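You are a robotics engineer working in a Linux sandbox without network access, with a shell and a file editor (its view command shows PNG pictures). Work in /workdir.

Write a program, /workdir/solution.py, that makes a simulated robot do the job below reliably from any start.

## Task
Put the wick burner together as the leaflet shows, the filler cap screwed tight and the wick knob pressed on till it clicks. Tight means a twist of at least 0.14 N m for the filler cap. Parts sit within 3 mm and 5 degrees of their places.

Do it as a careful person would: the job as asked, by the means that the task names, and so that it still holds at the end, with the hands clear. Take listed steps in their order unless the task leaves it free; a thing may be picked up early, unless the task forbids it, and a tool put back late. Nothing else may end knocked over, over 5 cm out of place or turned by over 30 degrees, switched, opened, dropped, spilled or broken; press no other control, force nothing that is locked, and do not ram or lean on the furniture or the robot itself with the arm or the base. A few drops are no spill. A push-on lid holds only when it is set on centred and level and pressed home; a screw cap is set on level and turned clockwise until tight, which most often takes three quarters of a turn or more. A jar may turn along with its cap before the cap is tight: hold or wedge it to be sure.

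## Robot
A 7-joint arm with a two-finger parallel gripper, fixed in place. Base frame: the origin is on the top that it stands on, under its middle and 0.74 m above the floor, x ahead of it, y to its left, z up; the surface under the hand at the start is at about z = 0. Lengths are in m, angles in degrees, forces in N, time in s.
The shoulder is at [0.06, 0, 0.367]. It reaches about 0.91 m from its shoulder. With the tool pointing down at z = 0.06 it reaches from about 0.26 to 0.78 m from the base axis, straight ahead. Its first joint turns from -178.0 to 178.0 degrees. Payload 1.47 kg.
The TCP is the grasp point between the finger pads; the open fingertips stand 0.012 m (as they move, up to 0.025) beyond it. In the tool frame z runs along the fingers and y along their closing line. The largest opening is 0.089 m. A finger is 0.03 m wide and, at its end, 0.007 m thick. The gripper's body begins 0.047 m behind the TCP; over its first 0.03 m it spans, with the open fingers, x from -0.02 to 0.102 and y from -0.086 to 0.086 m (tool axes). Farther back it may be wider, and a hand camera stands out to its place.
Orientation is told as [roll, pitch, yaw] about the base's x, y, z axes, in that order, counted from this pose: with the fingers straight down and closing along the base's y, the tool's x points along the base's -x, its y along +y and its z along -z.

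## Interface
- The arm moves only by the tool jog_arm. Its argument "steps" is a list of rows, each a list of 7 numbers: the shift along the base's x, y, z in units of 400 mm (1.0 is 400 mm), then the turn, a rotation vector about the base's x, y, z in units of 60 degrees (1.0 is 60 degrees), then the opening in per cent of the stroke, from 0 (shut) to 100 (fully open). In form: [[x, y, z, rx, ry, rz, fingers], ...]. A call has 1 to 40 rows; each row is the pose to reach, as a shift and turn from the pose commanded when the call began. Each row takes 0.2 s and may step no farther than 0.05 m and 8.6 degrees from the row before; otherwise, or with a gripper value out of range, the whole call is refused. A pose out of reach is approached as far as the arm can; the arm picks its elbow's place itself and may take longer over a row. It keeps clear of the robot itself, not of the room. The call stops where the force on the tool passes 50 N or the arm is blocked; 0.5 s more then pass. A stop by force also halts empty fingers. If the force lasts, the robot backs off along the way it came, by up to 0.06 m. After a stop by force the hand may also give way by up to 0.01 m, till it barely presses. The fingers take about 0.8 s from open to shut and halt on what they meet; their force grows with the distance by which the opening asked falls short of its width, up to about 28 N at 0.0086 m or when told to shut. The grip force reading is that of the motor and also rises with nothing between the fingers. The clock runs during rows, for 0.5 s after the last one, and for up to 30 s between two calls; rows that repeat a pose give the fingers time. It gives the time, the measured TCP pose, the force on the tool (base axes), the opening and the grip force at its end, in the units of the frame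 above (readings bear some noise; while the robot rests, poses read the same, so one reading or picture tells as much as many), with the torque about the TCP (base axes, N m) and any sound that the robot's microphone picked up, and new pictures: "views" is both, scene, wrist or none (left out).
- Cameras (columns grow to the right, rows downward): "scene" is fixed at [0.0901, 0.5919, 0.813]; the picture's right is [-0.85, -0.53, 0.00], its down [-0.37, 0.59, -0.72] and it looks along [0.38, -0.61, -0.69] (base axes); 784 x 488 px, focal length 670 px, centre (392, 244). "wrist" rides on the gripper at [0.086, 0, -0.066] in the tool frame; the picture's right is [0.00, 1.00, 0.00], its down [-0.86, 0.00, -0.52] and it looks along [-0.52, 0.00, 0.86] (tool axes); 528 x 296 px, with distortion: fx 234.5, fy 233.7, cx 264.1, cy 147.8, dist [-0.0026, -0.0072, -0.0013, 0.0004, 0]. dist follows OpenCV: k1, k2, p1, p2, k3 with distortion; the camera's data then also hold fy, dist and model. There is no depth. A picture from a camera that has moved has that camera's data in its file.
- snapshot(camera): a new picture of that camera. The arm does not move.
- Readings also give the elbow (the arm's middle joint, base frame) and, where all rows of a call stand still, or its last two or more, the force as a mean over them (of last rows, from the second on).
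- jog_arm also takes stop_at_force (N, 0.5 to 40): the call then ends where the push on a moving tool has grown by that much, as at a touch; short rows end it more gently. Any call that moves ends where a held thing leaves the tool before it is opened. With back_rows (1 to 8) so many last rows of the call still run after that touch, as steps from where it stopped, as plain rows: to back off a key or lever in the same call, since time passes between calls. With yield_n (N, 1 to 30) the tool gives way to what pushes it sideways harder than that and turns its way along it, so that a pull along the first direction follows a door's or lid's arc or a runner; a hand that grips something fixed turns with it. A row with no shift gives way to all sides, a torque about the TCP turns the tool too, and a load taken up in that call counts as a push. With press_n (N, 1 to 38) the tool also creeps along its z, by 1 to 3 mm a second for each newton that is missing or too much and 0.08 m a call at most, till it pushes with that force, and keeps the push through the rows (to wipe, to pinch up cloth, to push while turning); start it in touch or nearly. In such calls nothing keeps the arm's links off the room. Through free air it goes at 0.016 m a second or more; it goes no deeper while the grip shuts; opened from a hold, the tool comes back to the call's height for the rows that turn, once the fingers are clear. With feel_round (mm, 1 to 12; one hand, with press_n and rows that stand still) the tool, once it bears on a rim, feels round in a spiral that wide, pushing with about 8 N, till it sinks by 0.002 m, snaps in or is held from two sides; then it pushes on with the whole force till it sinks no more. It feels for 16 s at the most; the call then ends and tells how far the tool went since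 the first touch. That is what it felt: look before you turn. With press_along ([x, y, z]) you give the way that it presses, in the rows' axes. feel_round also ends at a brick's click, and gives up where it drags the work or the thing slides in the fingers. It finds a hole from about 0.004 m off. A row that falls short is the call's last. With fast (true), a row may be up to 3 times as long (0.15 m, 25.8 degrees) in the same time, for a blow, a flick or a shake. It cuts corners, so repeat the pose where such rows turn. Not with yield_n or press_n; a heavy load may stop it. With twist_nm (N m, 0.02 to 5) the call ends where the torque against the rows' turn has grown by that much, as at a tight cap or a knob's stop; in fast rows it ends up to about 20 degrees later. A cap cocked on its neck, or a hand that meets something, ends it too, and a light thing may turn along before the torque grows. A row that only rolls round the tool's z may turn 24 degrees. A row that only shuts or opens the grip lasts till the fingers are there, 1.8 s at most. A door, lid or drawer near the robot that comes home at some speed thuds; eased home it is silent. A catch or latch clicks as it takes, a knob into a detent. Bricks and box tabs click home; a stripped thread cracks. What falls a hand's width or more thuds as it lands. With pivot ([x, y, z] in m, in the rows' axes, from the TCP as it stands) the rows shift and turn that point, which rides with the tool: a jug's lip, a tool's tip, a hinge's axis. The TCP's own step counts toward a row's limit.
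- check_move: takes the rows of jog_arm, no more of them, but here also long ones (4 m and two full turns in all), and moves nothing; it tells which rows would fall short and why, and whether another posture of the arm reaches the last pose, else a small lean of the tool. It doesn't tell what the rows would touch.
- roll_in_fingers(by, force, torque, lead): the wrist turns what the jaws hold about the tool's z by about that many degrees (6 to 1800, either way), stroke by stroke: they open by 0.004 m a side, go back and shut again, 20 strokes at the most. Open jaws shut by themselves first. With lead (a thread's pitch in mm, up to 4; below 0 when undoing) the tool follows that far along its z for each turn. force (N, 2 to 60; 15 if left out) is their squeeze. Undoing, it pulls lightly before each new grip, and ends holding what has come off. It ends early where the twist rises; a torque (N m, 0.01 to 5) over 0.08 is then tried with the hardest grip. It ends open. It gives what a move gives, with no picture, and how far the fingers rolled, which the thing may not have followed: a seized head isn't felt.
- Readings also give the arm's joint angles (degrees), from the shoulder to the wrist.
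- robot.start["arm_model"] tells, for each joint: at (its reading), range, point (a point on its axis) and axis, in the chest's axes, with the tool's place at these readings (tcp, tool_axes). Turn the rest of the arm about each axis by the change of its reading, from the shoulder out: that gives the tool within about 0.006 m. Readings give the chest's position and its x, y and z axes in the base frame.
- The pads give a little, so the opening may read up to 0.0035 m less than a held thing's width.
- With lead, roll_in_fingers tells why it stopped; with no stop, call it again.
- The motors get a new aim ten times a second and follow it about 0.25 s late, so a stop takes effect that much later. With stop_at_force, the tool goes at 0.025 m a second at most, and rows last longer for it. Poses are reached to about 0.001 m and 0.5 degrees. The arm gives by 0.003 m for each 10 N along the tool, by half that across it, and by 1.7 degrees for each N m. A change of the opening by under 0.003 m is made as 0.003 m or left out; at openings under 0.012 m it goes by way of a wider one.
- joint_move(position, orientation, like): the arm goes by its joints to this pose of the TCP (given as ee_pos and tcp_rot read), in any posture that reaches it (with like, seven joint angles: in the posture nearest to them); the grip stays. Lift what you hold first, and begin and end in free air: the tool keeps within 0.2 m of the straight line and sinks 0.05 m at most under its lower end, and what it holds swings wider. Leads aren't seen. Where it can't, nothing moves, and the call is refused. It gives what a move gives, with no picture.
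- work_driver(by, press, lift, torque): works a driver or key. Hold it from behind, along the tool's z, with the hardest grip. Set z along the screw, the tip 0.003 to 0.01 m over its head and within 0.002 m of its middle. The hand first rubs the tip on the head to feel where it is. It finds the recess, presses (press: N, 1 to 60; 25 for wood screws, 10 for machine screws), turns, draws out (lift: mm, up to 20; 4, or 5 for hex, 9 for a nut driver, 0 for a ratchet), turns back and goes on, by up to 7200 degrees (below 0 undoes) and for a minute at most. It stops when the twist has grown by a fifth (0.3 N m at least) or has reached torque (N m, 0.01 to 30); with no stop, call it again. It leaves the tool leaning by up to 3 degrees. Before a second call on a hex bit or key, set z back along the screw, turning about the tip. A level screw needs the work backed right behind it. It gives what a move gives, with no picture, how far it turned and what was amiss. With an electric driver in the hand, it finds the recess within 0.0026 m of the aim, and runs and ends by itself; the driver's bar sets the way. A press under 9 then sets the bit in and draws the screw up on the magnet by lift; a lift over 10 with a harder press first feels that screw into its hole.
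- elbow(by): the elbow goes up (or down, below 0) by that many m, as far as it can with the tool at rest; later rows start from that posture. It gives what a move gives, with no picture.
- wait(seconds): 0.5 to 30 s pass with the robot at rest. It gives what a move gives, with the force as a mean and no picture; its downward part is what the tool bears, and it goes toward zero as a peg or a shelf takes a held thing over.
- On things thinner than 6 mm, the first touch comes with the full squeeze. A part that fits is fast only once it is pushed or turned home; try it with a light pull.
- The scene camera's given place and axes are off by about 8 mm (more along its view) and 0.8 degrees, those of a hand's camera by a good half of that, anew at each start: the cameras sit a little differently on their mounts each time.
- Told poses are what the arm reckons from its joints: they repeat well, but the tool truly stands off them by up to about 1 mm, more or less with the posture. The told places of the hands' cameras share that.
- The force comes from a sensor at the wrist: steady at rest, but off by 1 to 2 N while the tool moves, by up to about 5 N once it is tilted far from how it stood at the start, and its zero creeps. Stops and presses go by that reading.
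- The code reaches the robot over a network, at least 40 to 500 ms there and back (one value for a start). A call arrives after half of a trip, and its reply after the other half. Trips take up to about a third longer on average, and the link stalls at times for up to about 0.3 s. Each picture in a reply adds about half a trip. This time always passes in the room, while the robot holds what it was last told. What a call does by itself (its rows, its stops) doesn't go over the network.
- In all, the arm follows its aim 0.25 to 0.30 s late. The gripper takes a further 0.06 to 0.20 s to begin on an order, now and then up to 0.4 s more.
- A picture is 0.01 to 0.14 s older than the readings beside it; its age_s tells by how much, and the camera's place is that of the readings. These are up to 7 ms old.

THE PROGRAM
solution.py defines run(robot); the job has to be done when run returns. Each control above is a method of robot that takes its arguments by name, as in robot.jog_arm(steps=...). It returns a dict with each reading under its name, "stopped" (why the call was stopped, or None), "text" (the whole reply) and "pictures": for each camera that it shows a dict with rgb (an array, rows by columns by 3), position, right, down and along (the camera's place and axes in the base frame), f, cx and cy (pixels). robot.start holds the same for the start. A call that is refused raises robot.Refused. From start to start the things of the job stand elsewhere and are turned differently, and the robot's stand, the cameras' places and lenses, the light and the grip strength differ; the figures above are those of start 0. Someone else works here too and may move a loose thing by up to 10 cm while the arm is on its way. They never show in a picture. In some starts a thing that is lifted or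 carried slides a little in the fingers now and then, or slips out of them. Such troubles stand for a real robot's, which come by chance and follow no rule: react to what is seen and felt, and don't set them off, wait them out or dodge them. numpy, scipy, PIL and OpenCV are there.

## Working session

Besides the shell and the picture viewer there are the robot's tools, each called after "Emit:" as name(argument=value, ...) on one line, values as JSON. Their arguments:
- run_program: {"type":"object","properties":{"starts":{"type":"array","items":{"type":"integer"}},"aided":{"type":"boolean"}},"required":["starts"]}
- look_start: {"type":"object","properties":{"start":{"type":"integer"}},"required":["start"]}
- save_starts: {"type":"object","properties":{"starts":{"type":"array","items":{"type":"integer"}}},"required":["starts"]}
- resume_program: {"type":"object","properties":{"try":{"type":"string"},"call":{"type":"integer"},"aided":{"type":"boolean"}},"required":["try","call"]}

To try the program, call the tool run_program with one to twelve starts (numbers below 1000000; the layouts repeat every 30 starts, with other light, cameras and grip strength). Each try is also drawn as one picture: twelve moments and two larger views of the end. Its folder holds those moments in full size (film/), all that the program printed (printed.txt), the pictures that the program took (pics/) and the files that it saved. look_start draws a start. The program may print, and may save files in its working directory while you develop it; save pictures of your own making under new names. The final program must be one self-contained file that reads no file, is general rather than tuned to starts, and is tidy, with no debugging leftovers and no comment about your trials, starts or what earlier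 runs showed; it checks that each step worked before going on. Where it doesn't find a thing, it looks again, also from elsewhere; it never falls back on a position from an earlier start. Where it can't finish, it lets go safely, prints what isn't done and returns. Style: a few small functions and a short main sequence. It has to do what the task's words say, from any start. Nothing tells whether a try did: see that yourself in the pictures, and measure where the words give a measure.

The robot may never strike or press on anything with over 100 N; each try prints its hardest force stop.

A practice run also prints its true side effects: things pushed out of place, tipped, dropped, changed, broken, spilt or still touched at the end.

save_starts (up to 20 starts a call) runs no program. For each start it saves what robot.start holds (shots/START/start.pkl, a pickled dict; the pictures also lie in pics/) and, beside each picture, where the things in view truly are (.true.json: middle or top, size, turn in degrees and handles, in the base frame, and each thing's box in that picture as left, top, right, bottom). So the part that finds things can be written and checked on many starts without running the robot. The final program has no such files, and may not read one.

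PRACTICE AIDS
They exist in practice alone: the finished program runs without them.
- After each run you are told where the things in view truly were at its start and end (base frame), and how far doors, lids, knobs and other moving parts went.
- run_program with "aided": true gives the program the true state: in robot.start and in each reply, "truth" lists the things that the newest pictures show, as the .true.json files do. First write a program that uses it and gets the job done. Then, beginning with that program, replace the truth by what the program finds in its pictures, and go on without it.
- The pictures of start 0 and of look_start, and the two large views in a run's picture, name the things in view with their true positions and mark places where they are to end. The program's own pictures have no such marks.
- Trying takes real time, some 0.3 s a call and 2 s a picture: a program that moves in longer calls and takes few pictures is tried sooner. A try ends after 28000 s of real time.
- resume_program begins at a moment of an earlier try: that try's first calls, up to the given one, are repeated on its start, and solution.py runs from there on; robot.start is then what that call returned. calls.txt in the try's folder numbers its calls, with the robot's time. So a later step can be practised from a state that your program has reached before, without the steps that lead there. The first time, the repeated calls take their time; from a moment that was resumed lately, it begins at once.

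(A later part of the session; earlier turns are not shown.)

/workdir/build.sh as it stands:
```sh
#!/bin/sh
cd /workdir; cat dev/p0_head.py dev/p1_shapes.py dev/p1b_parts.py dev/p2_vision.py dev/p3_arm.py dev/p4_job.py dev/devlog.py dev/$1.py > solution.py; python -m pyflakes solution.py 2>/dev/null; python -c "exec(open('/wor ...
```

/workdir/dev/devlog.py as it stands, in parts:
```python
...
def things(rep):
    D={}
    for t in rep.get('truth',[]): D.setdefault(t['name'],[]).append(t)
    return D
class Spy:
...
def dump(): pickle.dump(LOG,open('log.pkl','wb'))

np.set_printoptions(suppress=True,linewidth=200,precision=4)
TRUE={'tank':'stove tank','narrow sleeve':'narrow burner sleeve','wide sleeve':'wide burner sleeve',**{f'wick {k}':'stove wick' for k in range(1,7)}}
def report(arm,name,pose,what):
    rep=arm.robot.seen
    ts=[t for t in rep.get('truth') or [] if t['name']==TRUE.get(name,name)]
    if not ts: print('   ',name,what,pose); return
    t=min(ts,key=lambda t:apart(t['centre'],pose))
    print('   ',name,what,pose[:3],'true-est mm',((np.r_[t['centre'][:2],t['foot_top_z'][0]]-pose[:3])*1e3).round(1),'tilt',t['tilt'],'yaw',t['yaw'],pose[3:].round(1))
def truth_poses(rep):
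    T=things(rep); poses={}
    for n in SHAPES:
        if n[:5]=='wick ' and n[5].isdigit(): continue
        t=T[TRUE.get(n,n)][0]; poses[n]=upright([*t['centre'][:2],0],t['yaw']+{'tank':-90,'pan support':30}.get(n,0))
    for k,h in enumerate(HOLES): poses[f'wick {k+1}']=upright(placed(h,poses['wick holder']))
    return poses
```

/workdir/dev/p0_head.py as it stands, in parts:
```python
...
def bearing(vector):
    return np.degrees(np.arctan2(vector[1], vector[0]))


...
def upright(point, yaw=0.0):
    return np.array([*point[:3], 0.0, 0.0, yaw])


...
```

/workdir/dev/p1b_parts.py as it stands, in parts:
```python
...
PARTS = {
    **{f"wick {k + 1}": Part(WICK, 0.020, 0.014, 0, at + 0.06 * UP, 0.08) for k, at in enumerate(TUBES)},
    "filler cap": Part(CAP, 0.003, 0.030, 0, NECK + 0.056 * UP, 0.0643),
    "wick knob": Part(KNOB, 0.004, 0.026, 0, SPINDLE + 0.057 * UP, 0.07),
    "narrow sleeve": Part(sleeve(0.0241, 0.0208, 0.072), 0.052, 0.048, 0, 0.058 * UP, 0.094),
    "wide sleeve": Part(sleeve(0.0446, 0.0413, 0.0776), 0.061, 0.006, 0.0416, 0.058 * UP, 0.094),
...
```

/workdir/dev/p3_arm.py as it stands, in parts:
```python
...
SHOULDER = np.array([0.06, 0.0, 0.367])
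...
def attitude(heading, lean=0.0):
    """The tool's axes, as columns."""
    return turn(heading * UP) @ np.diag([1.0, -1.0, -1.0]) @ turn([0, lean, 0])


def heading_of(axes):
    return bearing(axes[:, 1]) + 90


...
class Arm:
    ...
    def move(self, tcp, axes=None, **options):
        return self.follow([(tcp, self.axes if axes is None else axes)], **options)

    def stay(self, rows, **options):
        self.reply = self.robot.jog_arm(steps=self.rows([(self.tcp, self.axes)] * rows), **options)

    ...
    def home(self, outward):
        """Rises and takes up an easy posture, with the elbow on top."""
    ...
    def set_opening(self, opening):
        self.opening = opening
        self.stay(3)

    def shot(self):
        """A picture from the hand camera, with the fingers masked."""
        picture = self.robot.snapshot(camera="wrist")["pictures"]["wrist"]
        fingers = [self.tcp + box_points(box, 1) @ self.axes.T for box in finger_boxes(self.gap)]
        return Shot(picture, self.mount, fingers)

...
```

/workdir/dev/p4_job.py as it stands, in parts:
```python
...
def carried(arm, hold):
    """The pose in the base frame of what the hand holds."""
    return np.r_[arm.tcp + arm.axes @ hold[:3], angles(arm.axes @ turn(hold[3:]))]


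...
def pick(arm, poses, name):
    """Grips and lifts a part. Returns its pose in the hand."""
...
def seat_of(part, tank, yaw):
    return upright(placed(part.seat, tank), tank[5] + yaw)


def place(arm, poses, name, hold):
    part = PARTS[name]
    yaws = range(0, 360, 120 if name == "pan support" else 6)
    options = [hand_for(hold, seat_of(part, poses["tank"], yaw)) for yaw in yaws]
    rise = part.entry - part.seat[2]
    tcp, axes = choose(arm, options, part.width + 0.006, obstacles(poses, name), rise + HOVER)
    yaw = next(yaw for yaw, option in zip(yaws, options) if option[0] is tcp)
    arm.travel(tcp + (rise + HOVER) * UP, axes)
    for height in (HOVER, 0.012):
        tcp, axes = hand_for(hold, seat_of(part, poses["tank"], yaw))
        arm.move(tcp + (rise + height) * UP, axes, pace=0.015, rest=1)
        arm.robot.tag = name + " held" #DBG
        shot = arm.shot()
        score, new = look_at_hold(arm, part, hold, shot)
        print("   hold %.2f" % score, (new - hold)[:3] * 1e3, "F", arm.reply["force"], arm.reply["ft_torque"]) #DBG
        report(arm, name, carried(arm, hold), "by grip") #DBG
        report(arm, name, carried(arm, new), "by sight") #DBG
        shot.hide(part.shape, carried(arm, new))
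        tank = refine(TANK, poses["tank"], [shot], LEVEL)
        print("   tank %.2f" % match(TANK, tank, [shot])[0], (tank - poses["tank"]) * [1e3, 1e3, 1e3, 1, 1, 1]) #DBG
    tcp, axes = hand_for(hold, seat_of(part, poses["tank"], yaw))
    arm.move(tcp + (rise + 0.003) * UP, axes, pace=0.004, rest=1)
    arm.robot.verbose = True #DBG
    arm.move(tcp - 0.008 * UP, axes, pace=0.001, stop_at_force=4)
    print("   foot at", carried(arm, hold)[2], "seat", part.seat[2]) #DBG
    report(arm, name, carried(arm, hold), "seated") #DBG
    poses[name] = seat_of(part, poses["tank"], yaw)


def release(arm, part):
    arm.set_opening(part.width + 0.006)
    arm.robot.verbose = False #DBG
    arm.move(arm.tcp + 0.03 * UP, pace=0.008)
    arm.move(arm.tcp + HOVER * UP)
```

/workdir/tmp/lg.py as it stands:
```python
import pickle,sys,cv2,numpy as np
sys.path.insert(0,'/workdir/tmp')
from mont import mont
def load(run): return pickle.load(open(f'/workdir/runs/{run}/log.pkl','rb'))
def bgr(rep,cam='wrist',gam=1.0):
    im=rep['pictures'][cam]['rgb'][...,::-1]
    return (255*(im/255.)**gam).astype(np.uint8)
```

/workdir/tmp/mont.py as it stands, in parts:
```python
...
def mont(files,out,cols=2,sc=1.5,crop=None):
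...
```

```bash
cd /workdir; cat $(ls -d runs/* | tail -1)/printed.txt | cut -c1-330 | grep -v "gap 0.03[67]" | tail -40
```

```text
  #3 jog_ t=178 [0.4202, -0.1402, 0.0879] [0.1, -0.1, 110.8] F [0.2, 0.0, 0.4] T [0.02, 0.03, 0.04] gap 0.0296 29.0  
  #4 jog_ t=179 [0.4201, -0.1403, 0.0878] [0.1, -0.1, 82.7] F [-1.1, 0.5, 3.1] T [0.0, 0.03, 0.04] gap 0.0296 27.4 {'twist_nm': 0.16, 'press_n': 4} 
  #5 jog_ t=180 [0.42, -0.1402, 0.0876] [0.0, 0.1, 56.1] F [-0.4, 0.3, 3.7] T [0.02, 0.04, 0.04] gap 0.0296 27.7 {'twist_nm': 0.16, 'press_n': 4} 
  #6 jog_ t=182 [0.4199, -0.1401, 0.0874] [0.0, 0.0, 28.0] F [-1.0, 0.8, 3.6] T [0.01, 0.03, 0.03] gap 0.0296 27.9 {'twist_nm': 0.16, 'press_n': 4} 
  #7 jog_ t=183 [0.4199, -0.14, 0.0873] [0.0, 0.1, 0.8] F [-2.4, 2.5, 4.3] T [-0.08, 0.03, 0.03] gap 0.0296 28.0 {'twist_nm': 0.16, 'press_n': 4} 
    filler cap stroke [ 0.4203 -0.14    0.059 ] true-est mm [-0.3  0.  -5. ] tilt 0 yaw 147.0 [0. 0. 0.]
  #13 jog_ t=193 [0.4202, -0.1399, 0.0883] [0.1, 0.0, 110.5] F [-2.0, -0.9, 0.9] T [-0.01, 0.05, 0.0] gap 0.0296 28.6  
  #14 jog_ t=194 [0.4202, -0.1401, 0.088] [-0.1, -0.1, 83.7] F [-2.9, 0.7, 5.9] T [-0.01, 0.13, 0.04] gap 0.0296 28.1 {'twist_nm': 0.16, 'press_n': 4} 
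  #15 jog_ t=196 [0.4201, -0.14, 0.0879] [0.0, -0.1, 55.5] F [-1.9, -0.2, 3.6] T [-0.01, 0.04, 0.03] gap 0.0296 27.5 {'twist_nm': 0.16, 'press_n': 4} 
  #16 jog_ t=197 [0.4202, -0.1399, 0.0877] [0.0, 0.3, 28.2] F [-2.2, 0.4, 3.8] T [0.03, 0.05, 0.03] gap 0.0296 27.5 {'twist_nm': 0.16, 'press_n': 4} 
  #17 jog_ t=199 [0.4201, -0.1398, 0.0875] [-0.1, -0.1, 0.6] F [-2.5, 0.1, 3.6] T [0.0, 0.01, 0.03] gap 0.0296 28.5 {'twist_nm': 0.16, 'press_n': 4} 
    filler cap stroke [ 0.4203 -0.14    0.059 ] true-est mm [-0.3  0.  -5. ] tilt 0 yaw 37.0 [0. 0. 0.]
  #23 jog_ t=208 [0.4203, -0.1403, 0.0876] [0.3, 0.1, 110.4] F [0.1, 0.1, 0.4] T [-0.01, 0.03, -0.01] gap 0.0296 27.4  
  #24 jog_ t=210 [0.4201, -0.1403, 0.0874] [0.1, 0.0, 83.3] F [-2.3, -0.4, 4.5] T [-0.05, 0.07, 0.03] gap 0.0296 28.1 {'twist_nm': 0.16, 'press_n': 4} 
  #25 jog_ t=211 [0.4199, -0.1402, 0.0872] [0.0, 0.0, 55.6] F [-3.2, -0.3, 4.9] T [-0.03, 0.02, 0.03] gap 0.0296 27.6 {'twist_nm': 0.16, 'press_n': 4} 
  #26 jog_ t=213 [0.4198, -0.14, 0.087] [-0.1, 0.1, 28.4] F [-3.0, 0.5, 2.3] T [-0.01, 0.04, 0.02] gap 0.0296 28.0 {'twist_nm': 0.16, 'press_n': 4} 
  #27 jog_ t=214 [0.4198, -0.1399, 0.0868] [0.0, 0.1, 0.2] F [-4.4, 1.2, 5.7] T [-0.1, 0.05, 0.04] gap 0.0296 27.9 {'twist_nm': 0.16, 'press_n': 4} 
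    filler cap stroke [ 0.4203 -0.14    0.059 ] true-est mm [-0.3  0.  -6. ] tilt 0 yaw -73.0 [0. 0. 0.]
  #33 jog_ t=224 [0.4201, -0.1395, 0.0871] [0.1, -0.2, 110.6] F [-1.5, -0.4, 0.6] T [-0.02, 0.08, -0.01] gap 0.0299 27.9  
  #34 jog_ t=225 [0.4203, -0.1394, 0.087] [0.1, 0.1, 83.0] F [-1.5, 0.3, 3.6] T [-0.02, 0.08, 0.04] gap 0.0299 28.0 {'twist_nm': 0.16, 'press_n': 4} 
  #35 jog_ t=227 [0.4206, -0.1395, 0.0866] [-0.1, 0.0, 55.8] F [-2.8, 0.4, 6.3] T [-0.01, 0.09, 0.02] gap 0.0299 27.9 {'twist_nm': 0.16, 'press_n': 4} 
  #36 jog_ t=228 [0.4209, -0.1395, 0.0865] [-0.2, 0.0, 33.7] F [-0.7, 0.3, 0.8] T [-0.02, 0.04, -0.14] gap 0.0299 27.7 {'twist_nm': 0.16, 'press_n': 4} ['stopped in row 4: the torque grew by the amount asked; the commanded pose is now the measured one']
    filler cap stroke [ 0.4203 -0.14    0.059 ] true-est mm [-0.3  0.  -6. ] tilt 0 yaw -148.0 [0. 0. 0.]
  #38 wait t=230 [0.4209, -0.1395, 0.0865] [-0.2, 0.0, 33.7] F [0.2, 0.4, 0.4] T [-0.03, 0.03, -0.15] gap 0.0299 27.6 {'seconds': 1} 
time_s: 230.2
ee_pos: [0.4209, -0.1395, 0.0865]
tcp_rot: [-0.2, 0.0, 33.7]
force: [0.2, 0.4, 0.4]
mean force: [0.02, 0.32, 0.42]
ft_torque: [-0.03, 0.03, -0.15]
finger_gap: 0.0299
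grip_force: 27.6
joint angles: [18.7, 20.2, -34.8, 144.6, 32.1, 21.5, 101.7]
elbow: [0.204, 0.0171, 0.627]
chest position: [-0.0002, 0.0001, 0.3671]
chest axes: [[1.0, 0.0, 0.0], [0.0, 1.0, 0.0], [0.0, 0.0, 1.0]]
```

```bash
cd /workdir; cat > dev/e9.py <<'E'
def run(robot):
    robot=Spy(robot); arm=Arm(robot); arm.opening=0
    try:
        h=heading_of(arm.axes); tcp=arm.tcp
        for j in range(1,30):
            arm.move(tcp,attitude(h-2*j),rest=2)
            arm.shot(); T=things(robot.seen)
            print(j,arm.reply['tcp_rot'],arm.reply['ft_torque'],arm.reply['force'],T['filler cap'][0]['yaw'],T['stove tank'][0]['yaw'],T['stove tank'][0]['centre'])
        arm.set_opening(0.037)
    finally: dump()
E
./build.sh e9
```

```text
(no output)
```

Emit:
resume_program(try="013_start0", call=136, aided=true)

```text
start 0: the program ran to its end; ended at 272 s after 59 calls; force stops 0; side effects: none; picture: runs/014_start0/film.png
truly, at the start (base frame, m): stove tank middle [0.501, -0.11, 0.086], turned 171.0 degrees; stove wick middle [0.367, 0.105, 0.025], turned -174.0 degrees; stove wick middle [0.331, 0.101, 0.025], turned -174.0 degrees; stove wick middle [0.295, 0.097, 0.025], turned -174.0 degrees; stove wick middle [0.371, 0.069, 0.025], turned -174.0 degrees; stove wick middle [0.335, 0.065, 0.025], turned -174.0 degrees; stove wick middle [0.299, 0.061, 0.025], turned -174.0 degrees; narrow burner sleeve middle [0.647, 0.085, 0.036], turned -175.0 degrees; flame spreader middle [0.733, 0.088, 0.012], turned -157.0 degrees; wide burner sleeve middle [0.687, -0.095, 0.039], turned -179.0 degrees; wind shield middle [0.258, -0.111, 0.049], turned 175.0 degrees; pan support middle [0.851, -0.244, 0.013], turned 164.0 degrees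; filler cap middle [0.822, 0.021, 0.009], turned -162.0 degrees; wick knob middle [0.205, 0.031, 0.011], turned -149.0 degrees; wick holder middle [0.333, 0.083, 0.011], turned -174.0 degrees
truly, at the end (base frame, m): stove tank middle [0.5, -0.11, 0.086], turned 170.0 degrees; stove wick middle [0.367, 0.105, 0.025], turned -174.0 degrees; stove wick middle [0.331, 0.101, 0.025], turned -174.0 degrees; stove wick middle [0.295, 0.097, 0.025], turned -174.0 degrees; stove wick middle [0.371, 0.069, 0.025], turned -174.0 degrees; stove wick middle [0.335, 0.065, 0.025], turned -174.0 degrees; stove wick middle [0.299, 0.061, 0.025], turned -174.0 degrees; narrow burner sleeve middle [0.647, 0.085, 0.036], turned -175.0 degrees; flame spreader middle [0.733, 0.088, 0.012], turned -157.0 degrees; wide burner sleeve middle [0.687, -0.095, 0.039], turned -179.0 degrees; wind shield middle [0.258, -0.111, 0.049], turned 175.0 degrees; pan support middle [0.851, -0.244, 0.013], turned 164.0 degrees; filler cap middle [0.419, -0.14, 0.062], turned -160.0 degrees; wick knob middle [0.205, 0.031, 0.011], turned -149.0 degrees; leaflet middle [0.359, -0.372, 0.133], turned 173.0 degrees; wick holder middle [0.333, 0.083, 0.011], turned -174.0 degrees
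, 0.03] [-2.9, 0.6, 6.6] -130.0 171.0 [0.5, -0.109, 0.086]
3 [-0.1, 0.0, 49.9] [-0.01, 0.08, 0.04] [-3.0, 1.1, 6.7] -132.0 171.0 [0.5, -0.109, 0.086]
4 [-0.2, 0.0, 47.6] [-0.08, 0.06, 0.06] [-0.6, -0.9, 3.0] -135.0 171.0 [0.5, -0.109, 0.086]
5 [0.0, -0.2, 45.8] [-0.19, -0.08, 0.09] [-0.9, -1.2, 2.9] -136.0 171.0 [0.5, -0.109, 0.086]
6 [0.0, 0.1, 44.0] [-0.14, -0.06, 0.12] [2.7, -1.4, 2.3] -138.0 171.0 [0.5, -0.109, 0.086]
7 [0.2, 0.0, 41.9] [-0.13, -0.05, 0.12] [2.8, -1.1, 2.1] -140.0 171.0 [0.5, -0.109, 0.086]
8 [0.1, 0.2, 39.7] [0.05, 0.0, 0.13] [3.0, -1.4, 2.1] -142.0 171.0 [0.5, -0.109, 0.086]
9 [-0.1, -0.3, 37.9] [0.03, 0.05, 0.14] [3.0, -1.0, 2.4] -144.0 171.0 [0.5, -0.109, 0.086]
10 [-0.2, 0.2, 35.9] [0.01, 0.0, 0.18] [4.0, -3.3, 0.8] -145.0 171.0 [0.5, -0.109, 0.086]
11 [-0.1, -0.1, 33.6] [-0.16, -0.06, 0.19] [3.7, -3.1, 1.0] -147.0 171.0 [0.5, -0.109, 0.086]
12 [0.0, 0.2, 31.8] [-0.12, -0.09, 0.2] [4.0, -2.6, 0.8] -149.0 171.0 [0.5, -0.109, 0.086]
13 [0.0, 0.0, 29.7] [-0.13, -0.06, 0.2] [3.8, -2.9, 1.0] -151.0 171.0 [0.5, -0.109, 0.086]
14 [0.2, -0.2, 28.0] [-0.11, -0.05, 0.23] [4.9, -3.0, 0.1] -152.0 170.0 [0.5, -0.109, 0.086]
15 [0.2, 0.1, 25.9] [0.03, 0.02, 0.23] [3.9, -2.3, 0.4] -154.0 170.0 [0.5, -0.109, 0.086]
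16 [0.1, 0.0, 23.8] [-0.04, 0.03, 0.23] [2.9, -0.7, 0.1] -156.0 170.0 [0.5, -0.109, 0.086]
17 [0.2, 0.0, 22.0] [0.01, 0.08, 0.24] [3.4, -0.6, 0.1] -158.0 170.0 [0.5, -0.109, 0.086]
18 [0.0, -0.1, 19.9] [0.14, 0.01, 0.22] [3.3, 0.6, 0.3] -160.0 170.0 [0.5, -0.109, 0.086]
19 [0.2, 0.2, 17.9] [-0.01, 0.01, 0.43] [-0.2, 2.8, 0.2] -160.0 170.0 [0.5, -0.109, 0.086]
20 [0.0, 0.3, 15.8] [0.12, 0.11, 0.47] [-2.8, 4.0, 0.7] -160.0 170.0 [0.5, -0.109, 0.086]
21 [0.1, 0.1, 14.1] [0.02, 0.15, 0.42] [-4.9, 5.6, 2.5] -160.0 170.0 [0.5, -0.109, 0.086]
22 [0.0, 0.3, 11.3] [0.1, 0.2, 0.35] [-5.4, 6.9, 3.1] -160.0 170.0 [0.5, -0.109, 0.086]
23 [-0.1, -0.4, 9.9] [0.08, 0.18, 0.37] [-6.0, 6.7, 3.5] -160.0 170.0 [0.5, -0.109, 0.086]
24 [0.1, 0.3, 7.9] [0.11, 0.18, 0.32] [-6.4, 8.2, 4.1] -160.0 170.0 [0.5, -0.109, 0.086]
25 [-0.1, -0.1, 5.6] [0.14, 0.14, 0.31] [-4.4, 7.0, 0.1] -160.0 170.0 [0.5, -0.11, 0.086]
26 [-0.1, 0.0, 3.8] [0.1, 0.09, 0.3] [-2.1, 5.3, 0.0] -160.0 170.0 [0.5, -0.11, 0.086]
27 [0.0, -0.4, 1.8] [0.07, 0.05, 0.26] [-1.0, 4.6, 0.1] -160.0 170.0 [0.5, -0.11, 0.086]
28 [-0.1, 0.4, -0.3] [0.04, 0.0, 0.23] [-0.1, 4.4, 0.2] -160.0 170.0 [0.5, -0.11, 0.086]
29 [0.0, -0.3, -2.1] [0.04, 0.03, 0.22] [-0.7, 3.6, 0.2] -160.0 170.0 [0.5, -0.11, 0.086]
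```

```bash
cd /workdir; cat $(ls -d runs/* | tail -1)/printed.txt | cut -c1-330 | tail -40
```

```text
1 [-0.1, 0.0, 53.8] [-0.02, 0.15, 0.03] [-2.7, 0.3, 6.7] -129.0 171.0 [0.5, -0.109, 0.086]
2 [-0.1, 0.0, 52.0] [-0.01, 0.1, 0.03] [-2.9, 0.6, 6.6] -130.0 171.0 [0.5, -0.109, 0.086]
3 [-0.1, 0.0, 49.9] [-0.01, 0.08, 0.04] [-3.0, 1.1, 6.7] -132.0 171.0 [0.5, -0.109, 0.086]
4 [-0.2, 0.0, 47.6] [-0.08, 0.06, 0.06] [-0.6, -0.9, 3.0] -135.0 171.0 [0.5, -0.109, 0.086]
5 [0.0, -0.2, 45.8] [-0.19, -0.08, 0.09] [-0.9, -1.2, 2.9] -136.0 171.0 [0.5, -0.109, 0.086]
6 [0.0, 0.1, 44.0] [-0.14, -0.06, 0.12] [2.7, -1.4, 2.3] -138.0 171.0 [0.5, -0.109, 0.086]
7 [0.2, 0.0, 41.9] [-0.13, -0.05, 0.12] [2.8, -1.1, 2.1] -140.0 171.0 [0.5, -0.109, 0.086]
8 [0.1, 0.2, 39.7] [0.05, 0.0, 0.13] [3.0, -1.4, 2.1] -142.0 171.0 [0.5, -0.109, 0.086]
9 [-0.1, -0.3, 37.9] [0.03, 0.05, 0.14] [3.0, -1.0, 2.4] -144.0 171.0 [0.5, -0.109, 0.086]
10 [-0.2, 0.2, 35.9] [0.01, 0.0, 0.18] [4.0, -3.3, 0.8] -145.0 171.0 [0.5, -0.109, 0.086]
11 [-0.1, -0.1, 33.6] [-0.16, -0.06, 0.19] [3.7, -3.1, 1.0] -147.0 171.0 [0.5, -0.109, 0.086]
12 [0.0, 0.2, 31.8] [-0.12, -0.09, 0.2] [4.0, -2.6, 0.8] -149.0 171.0 [0.5, -0.109, 0.086]
13 [0.0, 0.0, 29.7] [-0.13, -0.06, 0.2] [3.8, -2.9, 1.0] -151.0 171.0 [0.5, -0.109, 0.086]
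14 [0.2, -0.2, 28.0] [-0.11, -0.05, 0.23] [4.9, -3.0, 0.1] -152.0 170.0 [0.5, -0.109, 0.086]
15 [0.2, 0.1, 25.9] [0.03, 0.02, 0.23] [3.9, -2.3, 0.4] -154.0 170.0 [0.5, -0.109, 0.086]
16 [0.1, 0.0, 23.8] [-0.04, 0.03, 0.23] [2.9, -0.7, 0.1] -156.0 170.0 [0.5, -0.109, 0.086]
17 [0.2, 0.0, 22.0] [0.01, 0.08, 0.24] [3.4, -0.6, 0.1] -158.0 170.0 [0.5, -0.109, 0.086]
18 [0.0, -0.1, 19.9] [0.14, 0.01, 0.22] [3.3, 0.6, 0.3] -160.0 170.0 [0.5, -0.109, 0.086]
19 [0.2, 0.2, 17.9] [-0.01, 0.01, 0.43] [-0.2, 2.8, 0.2] -160.0 170.0 [0.5, -0.109, 0.086]
20 [0.0, 0.3, 15.8] [0.12, 0.11, 0.47] [-2.8, 4.0, 0.7] -160.0 170.0 [0.5, -0.109, 0.086]
21 [0.1, 0.1, 14.1] [0.02, 0.15, 0.42] [-4.9, 5.6, 2.5] -160.0 170.0 [0.5, -0.109, 0.086]
22 [0.0, 0.3, 11.3] [0.1, 0.2, 0.35] [-5.4, 6.9, 3.1] -160.0 170.0 [0.5, -0.109, 0.086]
23 [-0.1, -0.4, 9.9] [0.08, 0.18, 0.37] [-6.0, 6.7, 3.5] -160.0 170.0 [0.5, -0.109, 0.086]
24 [0.1, 0.3, 7.9] [0.11, 0.18, 0.32] [-6.4, 8.2, 4.1] -160.0 170.0 [0.5, -0.109, 0.086]
25 [-0.1, -0.1, 5.6] [0.14, 0.14, 0.31] [-4.4, 7.0, 0.1] -160.0 170.0 [0.5, -0.11, 0.086]
26 [-0.1, 0.0, 3.8] [0.1, 0.09, 0.3] [-2.1, 5.3, 0.0] -160.0 170.0 [0.5, -0.11, 0.086]
27 [0.0, -0.4, 1.8] [0.07, 0.05, 0.26] [-1.0, 4.6, 0.1] -160.0 170.0 [0.5, -0.11, 0.086]
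28 [-0.1, 0.4, -0.3] [0.04, 0.0, 0.23] [-0.1, 4.4, 0.2] -160.0 170.0 [0.5, -0.11, 0.086]
29 [0.0, -0.3, -2.1] [0.04, 0.03, 0.22] [-0.7, 3.6, 0.2] -160.0 170.0 [0.5, -0.11, 0.086]
```

```bash
cd /workdir
python - <<'E'
s=open('/workdir/dev/p4_job.py').read()
s=s.replace('''    print("   foot at", carried(arm, hold)[2], "seat", part.seat[2]) #DBG
''','''    print("   foot at", carried(arm, hold)[2], "seat", part.seat[2]) #DBG
    if carried(arm, hold)[2] > part.seat[2] + 0.004:
        arm.stay(3, press_n=8, press_along=[0, 0, -1], feel_round=4)
        print("   foot at", carried(arm, hold)[2], "seat", part.seat[2]) #DBG
    arm.shot() #DBG
''')
open('/workdir/dev/p4_job.py','w').write(s)
E
cat > dev/e7.py <<'E'
def run(robot):
    robot=Spy(robot); arm=Arm(robot); poses=truth_poses(robot.start) if False else None
    arm.mount[:]=[-0.0017,-0.0001,-0.0019,-0.214,-0.057,-0.083]
    poses={'tank':upright([0.5008,-0.1097,0],80.65),'narrow sleeve':upright([.647,.085,0]),'wide sleeve':upright([.687,-.095,0]),'flame spreader':upright([.733,.088,0]),'wind shield':upright([.258,-.111,0]),'pan support':upright([.851,-.244,0],194),'filler cap':upright([.822,.021,0])}
    for k in range(1,7): poses[f'wick {k}']=seat_of(PARTS[f'wick {k}'],poses['tank'],0)
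    try:
        az=bearing(poses['tank'][:3]-SHOULDER)
        for name in list(PARTS)[8:]:
            arm.home(az)
            print('==',name,arm.reply['time_s'])
            hold=pick(arm,poses,name); place(arm,poses,name,hold); 
            release(arm,PARTS[name])
            robot.tag=name+' done'; arm.shot(); report(arm,name,poses[name],'done')
        arm.home(az)
    finally: dump()
E
./build.sh e7
```

```text
(no output)
```

Emit:
resume_program(try="009_start0", call=136, aided=true)

```text
start 0: the program ran to its end; ended at 412 s after 123 calls; force stops 0; side effects: none; picture: runs/015_start0/film.png
truly, at the start (base frame, m): stove tank middle [0.501, -0.11, 0.086], turned 171.0 degrees; stove wick middle [0.367, 0.105, 0.025], turned -174.0 degrees; stove wick middle [0.331, 0.101, 0.025], turned -174.0 degrees; stove wick middle [0.295, 0.097, 0.025], turned -174.0 degrees; stove wick middle [0.371, 0.069, 0.025], turned -174.0 degrees; stove wick middle [0.335, 0.065, 0.025], turned -174.0 degrees; stove wick middle [0.299, 0.061, 0.025], turned -174.0 degrees; narrow burner sleeve middle [0.647, 0.085, 0.036], turned -175.0 degrees; flame spreader middle [0.733, 0.088, 0.012], turned -157.0 degrees; wide burner sleeve middle [0.687, -0.095, 0.039], turned -179.0 degrees; wind shield middle [0.258, -0.111, 0.049], turned 175.0 degrees; pan support middle [0.851, -0.244, 0.013], turned 164.0 degrees; filler cap middle [0.822, 0.021, 0.009], turned -162.0 degrees; wick knob middle [0.205, 0.031, 0.011], turned -149.0 degrees; wick holder middle [0.333, 0.083, 0.011], turned -174.0 degrees
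truly, at the end (base frame, m): stove tank middle [0.501, -0.11, 0.086], turned 171.0 degrees; stove wick middle [0.489, -0.079, 0.081], turned 147.0 degrees; stove wick middle [0.48, -0.135, 0.081], turned 131.0 degrees; stove wick middle [0.513, -0.14, 0.081], turned -165.0 degrees; stove wick middle [0.534, -0.115, 0.081], turned 165.0 degrees; stove wick middle [0.522, -0.084, 0.081], turned 170.0 degrees; narrow burner sleeve middle [0.501, -0.11, 0.094], turned 163.0 degrees; flame spreader middle [0.501, -0.11, 0.135], turned 178.0 degrees; wide burner sleeve middle [0.501, -0.109, 0.097], turned 160.0 degrees; wind shield middle [0.5, -0.11, 0.101], turned 178.0 degrees; pan support middle [0.494, -0.116, 0.177], turned 176.0 degrees; filler cap middle [0.822, 0.021, 0.009], turned -162.0 degrees; wick knob middle [0.205, 0.031, 0.011], turned -149.0 degrees; leaflet middle [0.359, -0.372, 0.133], turned 173.0 degrees; wick holder middle [0.333, 0.083, 0.011], turned -174.0 degrees
shield seated [ 0.5006 -0.1102  0.0526] true-est mm [-0.6  0.2 -0.6] tilt 0 yaw 178.0 [-0.4  0.   2.5]
  #90 jog_ t=370 [0.5065, -0.0514, 0.1576] [-0.3, 0.0, 174.8] F [0.3, 0.2, 0.3] T [-0.03, 0.03, 0.01] gap 0.0109 0.1  
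    wind shield done [ 0.5008 -0.1097  0.052 ] true-est mm [-0.8 -0.3  0. ] tilt 0 yaw 178.0 [  0.    0.  362.6]
== pan support 375.2
   chose #4 of 101 heading -40 (outward -19) lean 24 room 20.0
    pan support look 0.52 [ 0.8531 -0.2373  0.    ] true-est mm [-2.1 -6.7  0. ] tilt 0 yaw 164.0 [  -0.    -0.  -166.2]
   gap 0.006 [0.8, -0.7, 0.4]
   chose #0 of 3 heading -33 (outward -19) lean 24 room 9.7
   hold -0.11 [ 0.6886  0.3554 -0.2968] F [0.0, -0.1, -2.9] [-0.16, 0.13, 0.01]
    pan support by grip [ 0.5007 -0.1092  0.2534] true-est mm [ -4.7  -3.8 -24.4] tilt 8 yaw 174.0 [   0.1    0.1 -159.4]
    pan support by sight [ 0.501  -0.1098  0.254 ] true-est mm [ -5.   -3.2 -25. ] tilt 8 yaw 174.0 [   0.1    0.1 -159.4]
   tank 0.07 [-0.0714  0.0195  0.      0.      0.     -0.346 ]
   hold -0.07 [-0.888   0.1904 -0.8186] F [-0.2, 0.7, -2.7] [-0.21, 0.16, 0.06]
    pan support by grip [ 0.5007 -0.1095  0.183 ] true-est mm [ -4.7  -3.5 -21. ] tilt 7 yaw 175.0 [   0.1    0.1 -159.3]
    pan support by sight [ 0.4997 -0.1091  0.1834] true-est mm [ -3.7  -3.9 -21.4] tilt 7 yaw 175.0 [   0.1    0.1 -159.3]
   tank 0.14 [ 0.784  -0.192   0.      0.      0.      0.4652]
  #115 jog_ t=402 [0.4571, -0.1684, 0.2034] [0.1, 24.0, 147.0] F [0.1, -0.1, -2.3] T [-0.16, 0.17, -0.01] gap 0.0053 26.7 {'stop_at_force': 4} ["stopped in row 6: the force on the tool changed by as much as was asked; the commanded pose now lies on the row's line, as far along as the tool got"]
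   foot at 0.1732145681810955 seat 0.16
  #116 jog_ t=405 [0.4552, -0.1707, 0.1954] [-1.8, 23.7, 144.9] F [1.4, -0.3, -1.7] T [-0.06, 0.17, 0.0] gap 0.0048 26.9 {'press_n': 8, 'press_along': [0, 0, -1], 'feel_round': 4} ['the tool went since the first touch: [-0.0018, -0.002, -0.0076]', 'stopped in row 3: it sank and bears again, or is held from two sides; the commanded pose is now the measured one']
   foot at 0.1673931139341845 seat 0.16
    pan support seated [ 0.5006 -0.1132  0.1674] true-est mm [ -6.6  -2.8 -13.4] tilt 6 yaw 176.0 [   1.5    2.2 -160.7]
  #118 jog_ t=407 [0.4551, -0.1708, 0.1955] [-1.7, 23.6, 145.0] F [0.2, 0.3, 0.3] T [-0.02, 0.04, 0.0] gap 0.0139 0.2  
    pan support done [ 0.5008 -0.1097  0.16  ] true-est mm [-6.8 -6.3 -6. ] tilt 6 yaw 176.0 [  0.    0.  200.6]
```

```bash
cd /workdir; cat $(ls -d runs/* | tail -1)/printed.txt | cut -c1-270 | tail -120
```

```text
== narrow sleeve 232.8
   chose #0 of 259 heading 10 (outward 8) lean 0 room 20.0
    narrow sleeve look 0.42 [0.6469 0.0851 0.    ] true-est mm [ 0.1 -0.1  0. ] tilt 0 yaw -175.0 [ 0.   0.  -0.7]
   gap 0.0485 [0.1, 0.2, 2.8]
   chose #0 of 52 heading -11 (outward -14) lean -0 room 9.5
   hold 0.77 [ 0.1472 -0.1083 -0.29  ] F [0.1, 0.1, 0.0] [-0.01, 0.02, 0.01]
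    narrow sleeve by grip [ 0.5001 -0.1095  0.1739] true-est mm [-0.1  0.5  0.1] tilt 0 yaw 163.0 [  0.2   0.1 -21.7]
    narrow sleeve by sight [ 0.5003 -0.1094  0.1742] true-est mm [-0.3  0.4 -0.2] tilt 0 yaw 163.0 [  0.2   0.1 -21.7]
   tank 0.44 [ 0.2263  0.3783  0.      0.      0.     -0.0039]
   hold 0.77 [0.6459 1.0885 0.0897] F [0.3, 0.1, -0.2] [-0.01, 0.03, 0.0]
    narrow sleeve by grip [ 0.5008 -0.1091  0.1064] true-est mm [ 0.2 -0.9 -0.4] tilt 0 yaw 164.0 [ -0.2  -0.1 -21.1]
    narrow sleeve by sight [ 0.5013 -0.1103  0.1063] true-est mm [-0.3  0.3 -0.3] tilt 0 yaw 164.0 [ -0.2  -0.1 -21.1]
   tank 0.49 [ 0.0258 -0.3972  0.      0.      0.      0.0544]
  #18 jog_ t=263 [0.5019, -0.1102, 0.1336] [-0.3, -0.4, 169.0] F [0.2, 0.1, 0.6] T [0.0, 0.05, 0.01] gap 0.0485 27.1 {'stop_at_force': 4} ["stopped in row 40: the force on the tool changed by as much as was asked; the commanded pose now lies on the row's line, as far al
   foot at 0.05800325925849033 seat 0.058
    narrow sleeve seated [ 0.5014 -0.1097  0.058 ] true-est mm [-0.4 -0.3 -0. ] tilt 0 yaw 163.0 [  0.2   0.2 -21.6]
  #20 jog_ t=265 [0.5019, -0.1103, 0.1336] [-0.3, -0.4, 169.0] F [0.4, 0.0, 0.2] T [0.0, 0.06, 0.01] gap 0.0544 0.0  
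    narrow sleeve done [ 0.5008 -0.1097  0.058 ] true-est mm [ 0.2 -0.3  0. ] tilt 0 yaw 163.0 [  0.    0.  338.6]
== wide sleeve 270.5
   chose #0 of 408 heading -10 (outward -12) lean 0 room 20.0
    wide sleeve look 0.44 [ 0.6872 -0.0946  0.    ] true-est mm [-0.2 -0.4  0. ] tilt 0 yaw -179.0 [0. 0. 0.]
   gap 0.0053 [0.1, 0.0, 0.3]
   chose #0 of 34 heading -31 (outward -19) lean 0 room 4.5
   hold 0.01 [ 0.2651  0.2765 -1.1203] F [0.2, 0.2, -0.5] [-0.06, 0.05, 0.0]
    wide sleeve by grip [ 0.5005 -0.1101  0.1739] true-est mm [-0.5  0.1  0.1] tilt 0 yaw 160.0 [ -0.1   0.1 -21.4]
    wide sleeve by sight [ 0.5006 -0.1105  0.175 ] true-est mm [-0.6  0.5 -1. ] tilt 0 yaw 160.0 [ -0.1   0.1 -21.4]
   tank 0.48 [ 0.0278  0.12    0.      0.      0.     -0.2317]
   hold 0.17 [-0.2797  0.0179 -1.0379] F [0.2, 0.5, -0.5] [-0.1, 0.05, 0.01]
    wide sleeve by grip [ 0.5013 -0.1091  0.106 ] true-est mm [-0.3  0.1 -0. ] tilt 0 yaw 160.0 [  0.2  -0.1 -21.4]
    wide sleeve by sight [ 0.5011 -0.109   0.1071] true-est mm [-0.1 -0.  -1.1] tilt 0 yaw 160.0 [  0.2  -0.1 -21.4]
   tank 0.42 [-0.018   0.083   0.      0.      0.     -0.1426]
  #41 jog_ t=300 [0.4785, -0.1452, 0.1437] [-0.2, 0.4, 148.5] F [0.0, 0.2, -0.7] T [-0.05, 0.02, 0.01] gap 0.0053 26.9 {'stop_at_force': 4} 
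  #42 jog_ t=302 [0.4794, -0.1444, 0.1434] [0.3, 0.5, 148.5] F [0.2, 0.2, 0.5] T [-0.01, 0.04, 0.01] gap 0.0053 26.6 {'stop_at_force': 4} ["stopped in row 4: the force on the tool changed by as much as was asked; the commanded pose now lies on the row's line, as far alo
   foot at 0.057283369640787396 seat 0.058
    wide sleeve seated [ 0.5012 -0.1095  0.0573] true-est mm [-0.2  0.5  0.7] tilt 0 yaw 160.0 [ -0.3   0.1 -21.4]
  #44 jog_ t=304 [0.4794, -0.1444, 0.1434] [0.2, 0.5, 148.5] F [-0.1, 0.0, 0.2] T [-0.03, 0.0, 0.01] gap 0.0121 0.2  
    wide sleeve done [ 0.5008 -0.1097  0.058 ] true-est mm [0.2 0.7 0. ] tilt 0 yaw 160.0 [  0.    0.  338.6]
== flame spreader 309.2
   chose #0 of 219 heading 10 (outward 7) lean 0 room 20.0
    flame spreader look 0.95 [0.733  0.0881 0.    ] true-est mm [ 0.  -0.1  0. ] tilt 0 yaw -157.0 [ 0.   0.  -1.3]
   gap 0.0196 [0.5, -0.1, 2.2]
   chose #0 of 52 heading -16 (outward -14) lean 0 room 9.4
   hold 0.50 [-0.7013 -0.1206  0.7851] F [0.3, 0.0, -0.5] [0.0, 0.05, 0.0]
    flame spreader by grip [ 0.501  -0.1094  0.2097] true-est mm [ 0.   0.4 -0.7] tilt 0 yaw 178.0 [  0.    0.2 -27.2]
    flame spreader by sight [ 0.5003 -0.1091  0.2089] true-est mm [0.7 0.1 0.1] tilt 0 yaw 178.0 [  0.    0.2 -27.2]
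   tank 0.36 [0.0726 0.3427 0.     0.     0.     0.0926]
   hold 0.26 [ 0.8498 -1.2914  0.5779] F [0.2, 0.0, -0.4] [-0.02, 0.03, 0.0]
    flame spreader by grip [ 0.5011 -0.1096  0.1427] true-est mm [-0.1  0.6 -0.7] tilt 0 yaw 178.0 [ -0.   -0.3 -27.2]
    flame spreader by sight [ 0.5023 -0.1086  0.1421] true-est mm [-1.3 -0.4 -0.1] tilt 0 yaw 178.0 [ -0.   -0.3 -27.2]
   tank 0.36 [ 0.1876 -0.0652  0.      0.      0.      0.1047]
  #65 jog_ t=336 [0.5016, -0.1098, 0.1632] [0.2, -0.1, 163.8] F [-0.2, 0.2, 0.5] T [0.0, 0.0, 0.01] gap 0.0196 28.2 {'stop_at_force': 4} ["stopped in row 13: the force on the tool changed by as much as was asked; the commanded pose now lies on the row's line, as far alo
   foot at 0.12380460329269066 seat 0.125
    flame spreader seated [ 0.5007 -0.1097  0.1238] true-est mm [ 0.3 -0.3 -0.8] tilt 0 yaw 177.0 [  0.    0.4 -27.7]
  #67 jog_ t=337 [0.5017, -0.1098, 0.1632] [0.2, -0.1, 164.3] F [0.0, 0.1, 0.3] T [-0.03, 0.01, 0.0] gap 0.0269 0.0  
    flame spreader done [ 0.5008 -0.1097  0.125 ] true-est mm [ 0.2 -0.3 -2. ] tilt 0 yaw 178.0 [  0.    0.  332.6]
== wind shield 342.5
   chose #0 of 354 heading -10 (outward -14) lean 0 room 20.0
    wind shield look 0.98 [ 0.2586 -0.1102  0.    ] true-est mm [-0.6 -0.8  0. ] tilt 0 yaw 175.0 [ 0.   0.  -1.9]
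   gap 0.0048 [0.0, 0.7, 0.3]
   chose #0 of 42 heading -5 (outward -7) lean 0 room 1.6
   hold 0.86 [-0.5756 -0.1778  0.5355] F [0.2, 0.3, -1.7] [0.07, 0.03, 0.0]
    wind shield by grip [ 0.5006 -0.1109  0.1463] true-est mm [-0.6 -0.1 -1.3] tilt 1 yaw 179.0 [-0.1  0.   2.5]
    wind shield by sight [ 0.5001 -0.1106  0.1458] true-est mm [-0.1 -0.4 -0.8] tilt 1 yaw 179.0 [-0.1  0.   2.5]
   tank 0.33 [0.146  0.5407 0.     0.     0.     0.0136]
   hold 0.81 [ 0.1532 -0.1134  0.3846] F [0.0, 0.1, -1.7] [0.09, 0.01, 0.0]
    wind shield by grip [ 0.5015 -0.1093  0.0767] true-est mm [-0.5 -0.7 -1.7] tilt 1 yaw 179.0 [ 0.1 -0.1  3. ]
    wind shield by sight [ 0.5016 -0.1092  0.0763] true-est mm [-0.6 -0.8 -1.3] tilt 1 yaw 179.0 [ 0.1 -0.1  3. ]
   tank 0.25 [ 0.081   0.3761  0.      0.      0.     -0.1264]
  #88 jog_ t=368 [0.5065, -0.0512, 0.1577] [0.0, 0.3, 174.7] F [0.2, 0.1, -1.3] T [0.04, 0.06, -0.01] gap 0.0048 27.0 {'stop_at_force': 4} ["stopped in row 21: the force on the tool changed by as much as was asked; the commanded pose now lies on the row's line, as far a
   foot at 0.05261434436011897 seat 0.052
    wind shield seated [ 0.5006 -0.1102  0.0526] true-est mm [-0.6  0.2 -0.6] tilt 0 yaw 178.0 [-0.4  0.   2.5]
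  #90 jog_ t=370 [0.5065, -0.0514, 0.1576] [-0.3, 0.0, 174.8] F [0.3, 0.2, 0.3] T [-0.03, 0.03, 0.01] gap 0.0109 0.1  
    wind shield done [ 0.5008 -0.1097  0.052 ] true-est mm [-0.8 -0.3  0. ] tilt 0 yaw 178.0 [  0.    0.  362.6]
== pan support 375.2
   chose #4 of 101 heading -40 (outward -19) lean 24 room 20.0
    pan support look 0.52 [ 0.8531 -0.2373  0.    ] true-est mm [-2.1 -6.7  0. ] tilt 0 yaw 164.0 [  -0.    -0.  -166.2]
   gap 0.006 [0.8, -0.7, 0.4]
   chose #0 of 3 heading -33 (outward -19) lean 24 room 9.7
   hold -0.11 [ 0.6886  0.3554 -0.2968] F [0.0, -0.1, -2.9] [-0.16, 0.13, 0.01]
    pan support by grip [ 0.5007 -0.1092  0.2534] true-est mm [ -4.7  -3.8 -24.4] tilt 8 yaw 174.0 [   0.1    0.1 -159.4]
    pan support by sight [ 0.501  -0.1098  0.254 ] true-est mm [ -5.   -3.2 -25. ] tilt 8 yaw 174.0 [   0.1    0.1 -159.4]
   tank 0.07 [-0.0714  0.0195  0.      0.      0.     -0.346 ]
   hold -0.07 [-0.888   0.1904 -0.8186] F [-0.2, 0.7, -2.7] [-0.21, 0.16, 0.06]
    pan support by grip [ 0.5007 -0.1095  0.183 ] true-est mm [ -4.7  -3.5 -21. ] tilt 7 yaw 175.0 [   0.1    0.1 -159.3]
    pan support by sight [ 0.4997 -0.1091  0.1834] true-est mm [ -3.7  -3.9 -21.4] tilt 7 yaw 175.0 [   0.1    0.1 -159.3]
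   tank 0.14 [ 0.784  -0.192   0.      0.      0.      0.4652]
  #115 jog_ t=402 [0.4571, -0.1684, 0.2034] [0.1, 24.0, 147.0] F [0.1, -0.1, -2.3] T [-0.16, 0.17, -0.01] gap 0.0053 26.7 {'stop_at_force': 4} ["stopped in row 6: the force on the tool changed by as much as was asked; the commanded pose now lies on the row's line, as fa
   foot at 0.1732145681810955 seat 0.16
  #116 jog_ t=405 [0.4552, -0.1707, 0.1954] [-1.8, 23.7, 144.9] F [1.4, -0.3, -1.7] T [-0.06, 0.17, 0.0] gap 0.0048 26.9 {'press_n': 8, 'press_along': [0, 0, -1], 'feel_round': 4} ['the tool went since the first touch: [-0.0018, -0.002, -0.0076]', 'stopped in row 3: it 
   foot at 0.1673931139341845 seat 0.16
    pan support seated [ 0.5006 -0.1132  0.1674] true-est mm [ -6.6  -2.8 -13.4] tilt 6 yaw 176.0 [   1.5    2.2 -160.7]
  #118 jog_ t=407 [0.4551, -0.1708, 0.1955] [-1.7, 23.6, 145.0] F [0.2, 0.3, 0.3] T [-0.02, 0.04, 0.0] gap 0.0139 0.2  
    pan support done [ 0.5008 -0.1097  0.16  ] true-est mm [-6.8 -6.3 -6. ] tilt 6 yaw 176.0 [  0.    0.  200.6]
```

```bash
cd /workdir; python - <<'E'
__name__='x'
exec(open('/workdir/tmp/cal.py').read())
L=load('015_start0'); print([t for t,r in L])
ims=[bgr(r,gam=.7) for t,r in L if 'pan' in t or t in('wide sleeve held','wind shield done','flame spreader done','narrow sleeve held')]
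mont(ims,'tmp/a.png',3,1.2)
E
```

```text
['narrow sleeve look', 'narrow sleeve held', 'narrow sleeve held', 'narrow sleeve held', 'narrow sleeve done', 'wide sleeve look', 'wide sleeve held', 'wide sleeve held', 'wide sleeve held', 'wide sleeve done', 'flame spreader look', 'flame spreader held', 'flame spreader held', 'flame spreader held', 'flame spreader done', 'wind shield look', 'wind shield held', 'wind shield held', 'wind shield held', 'wind shield done', 'pan support look', 'pan support held', 'pan support held', 'pan support held', 'pan support done']
```

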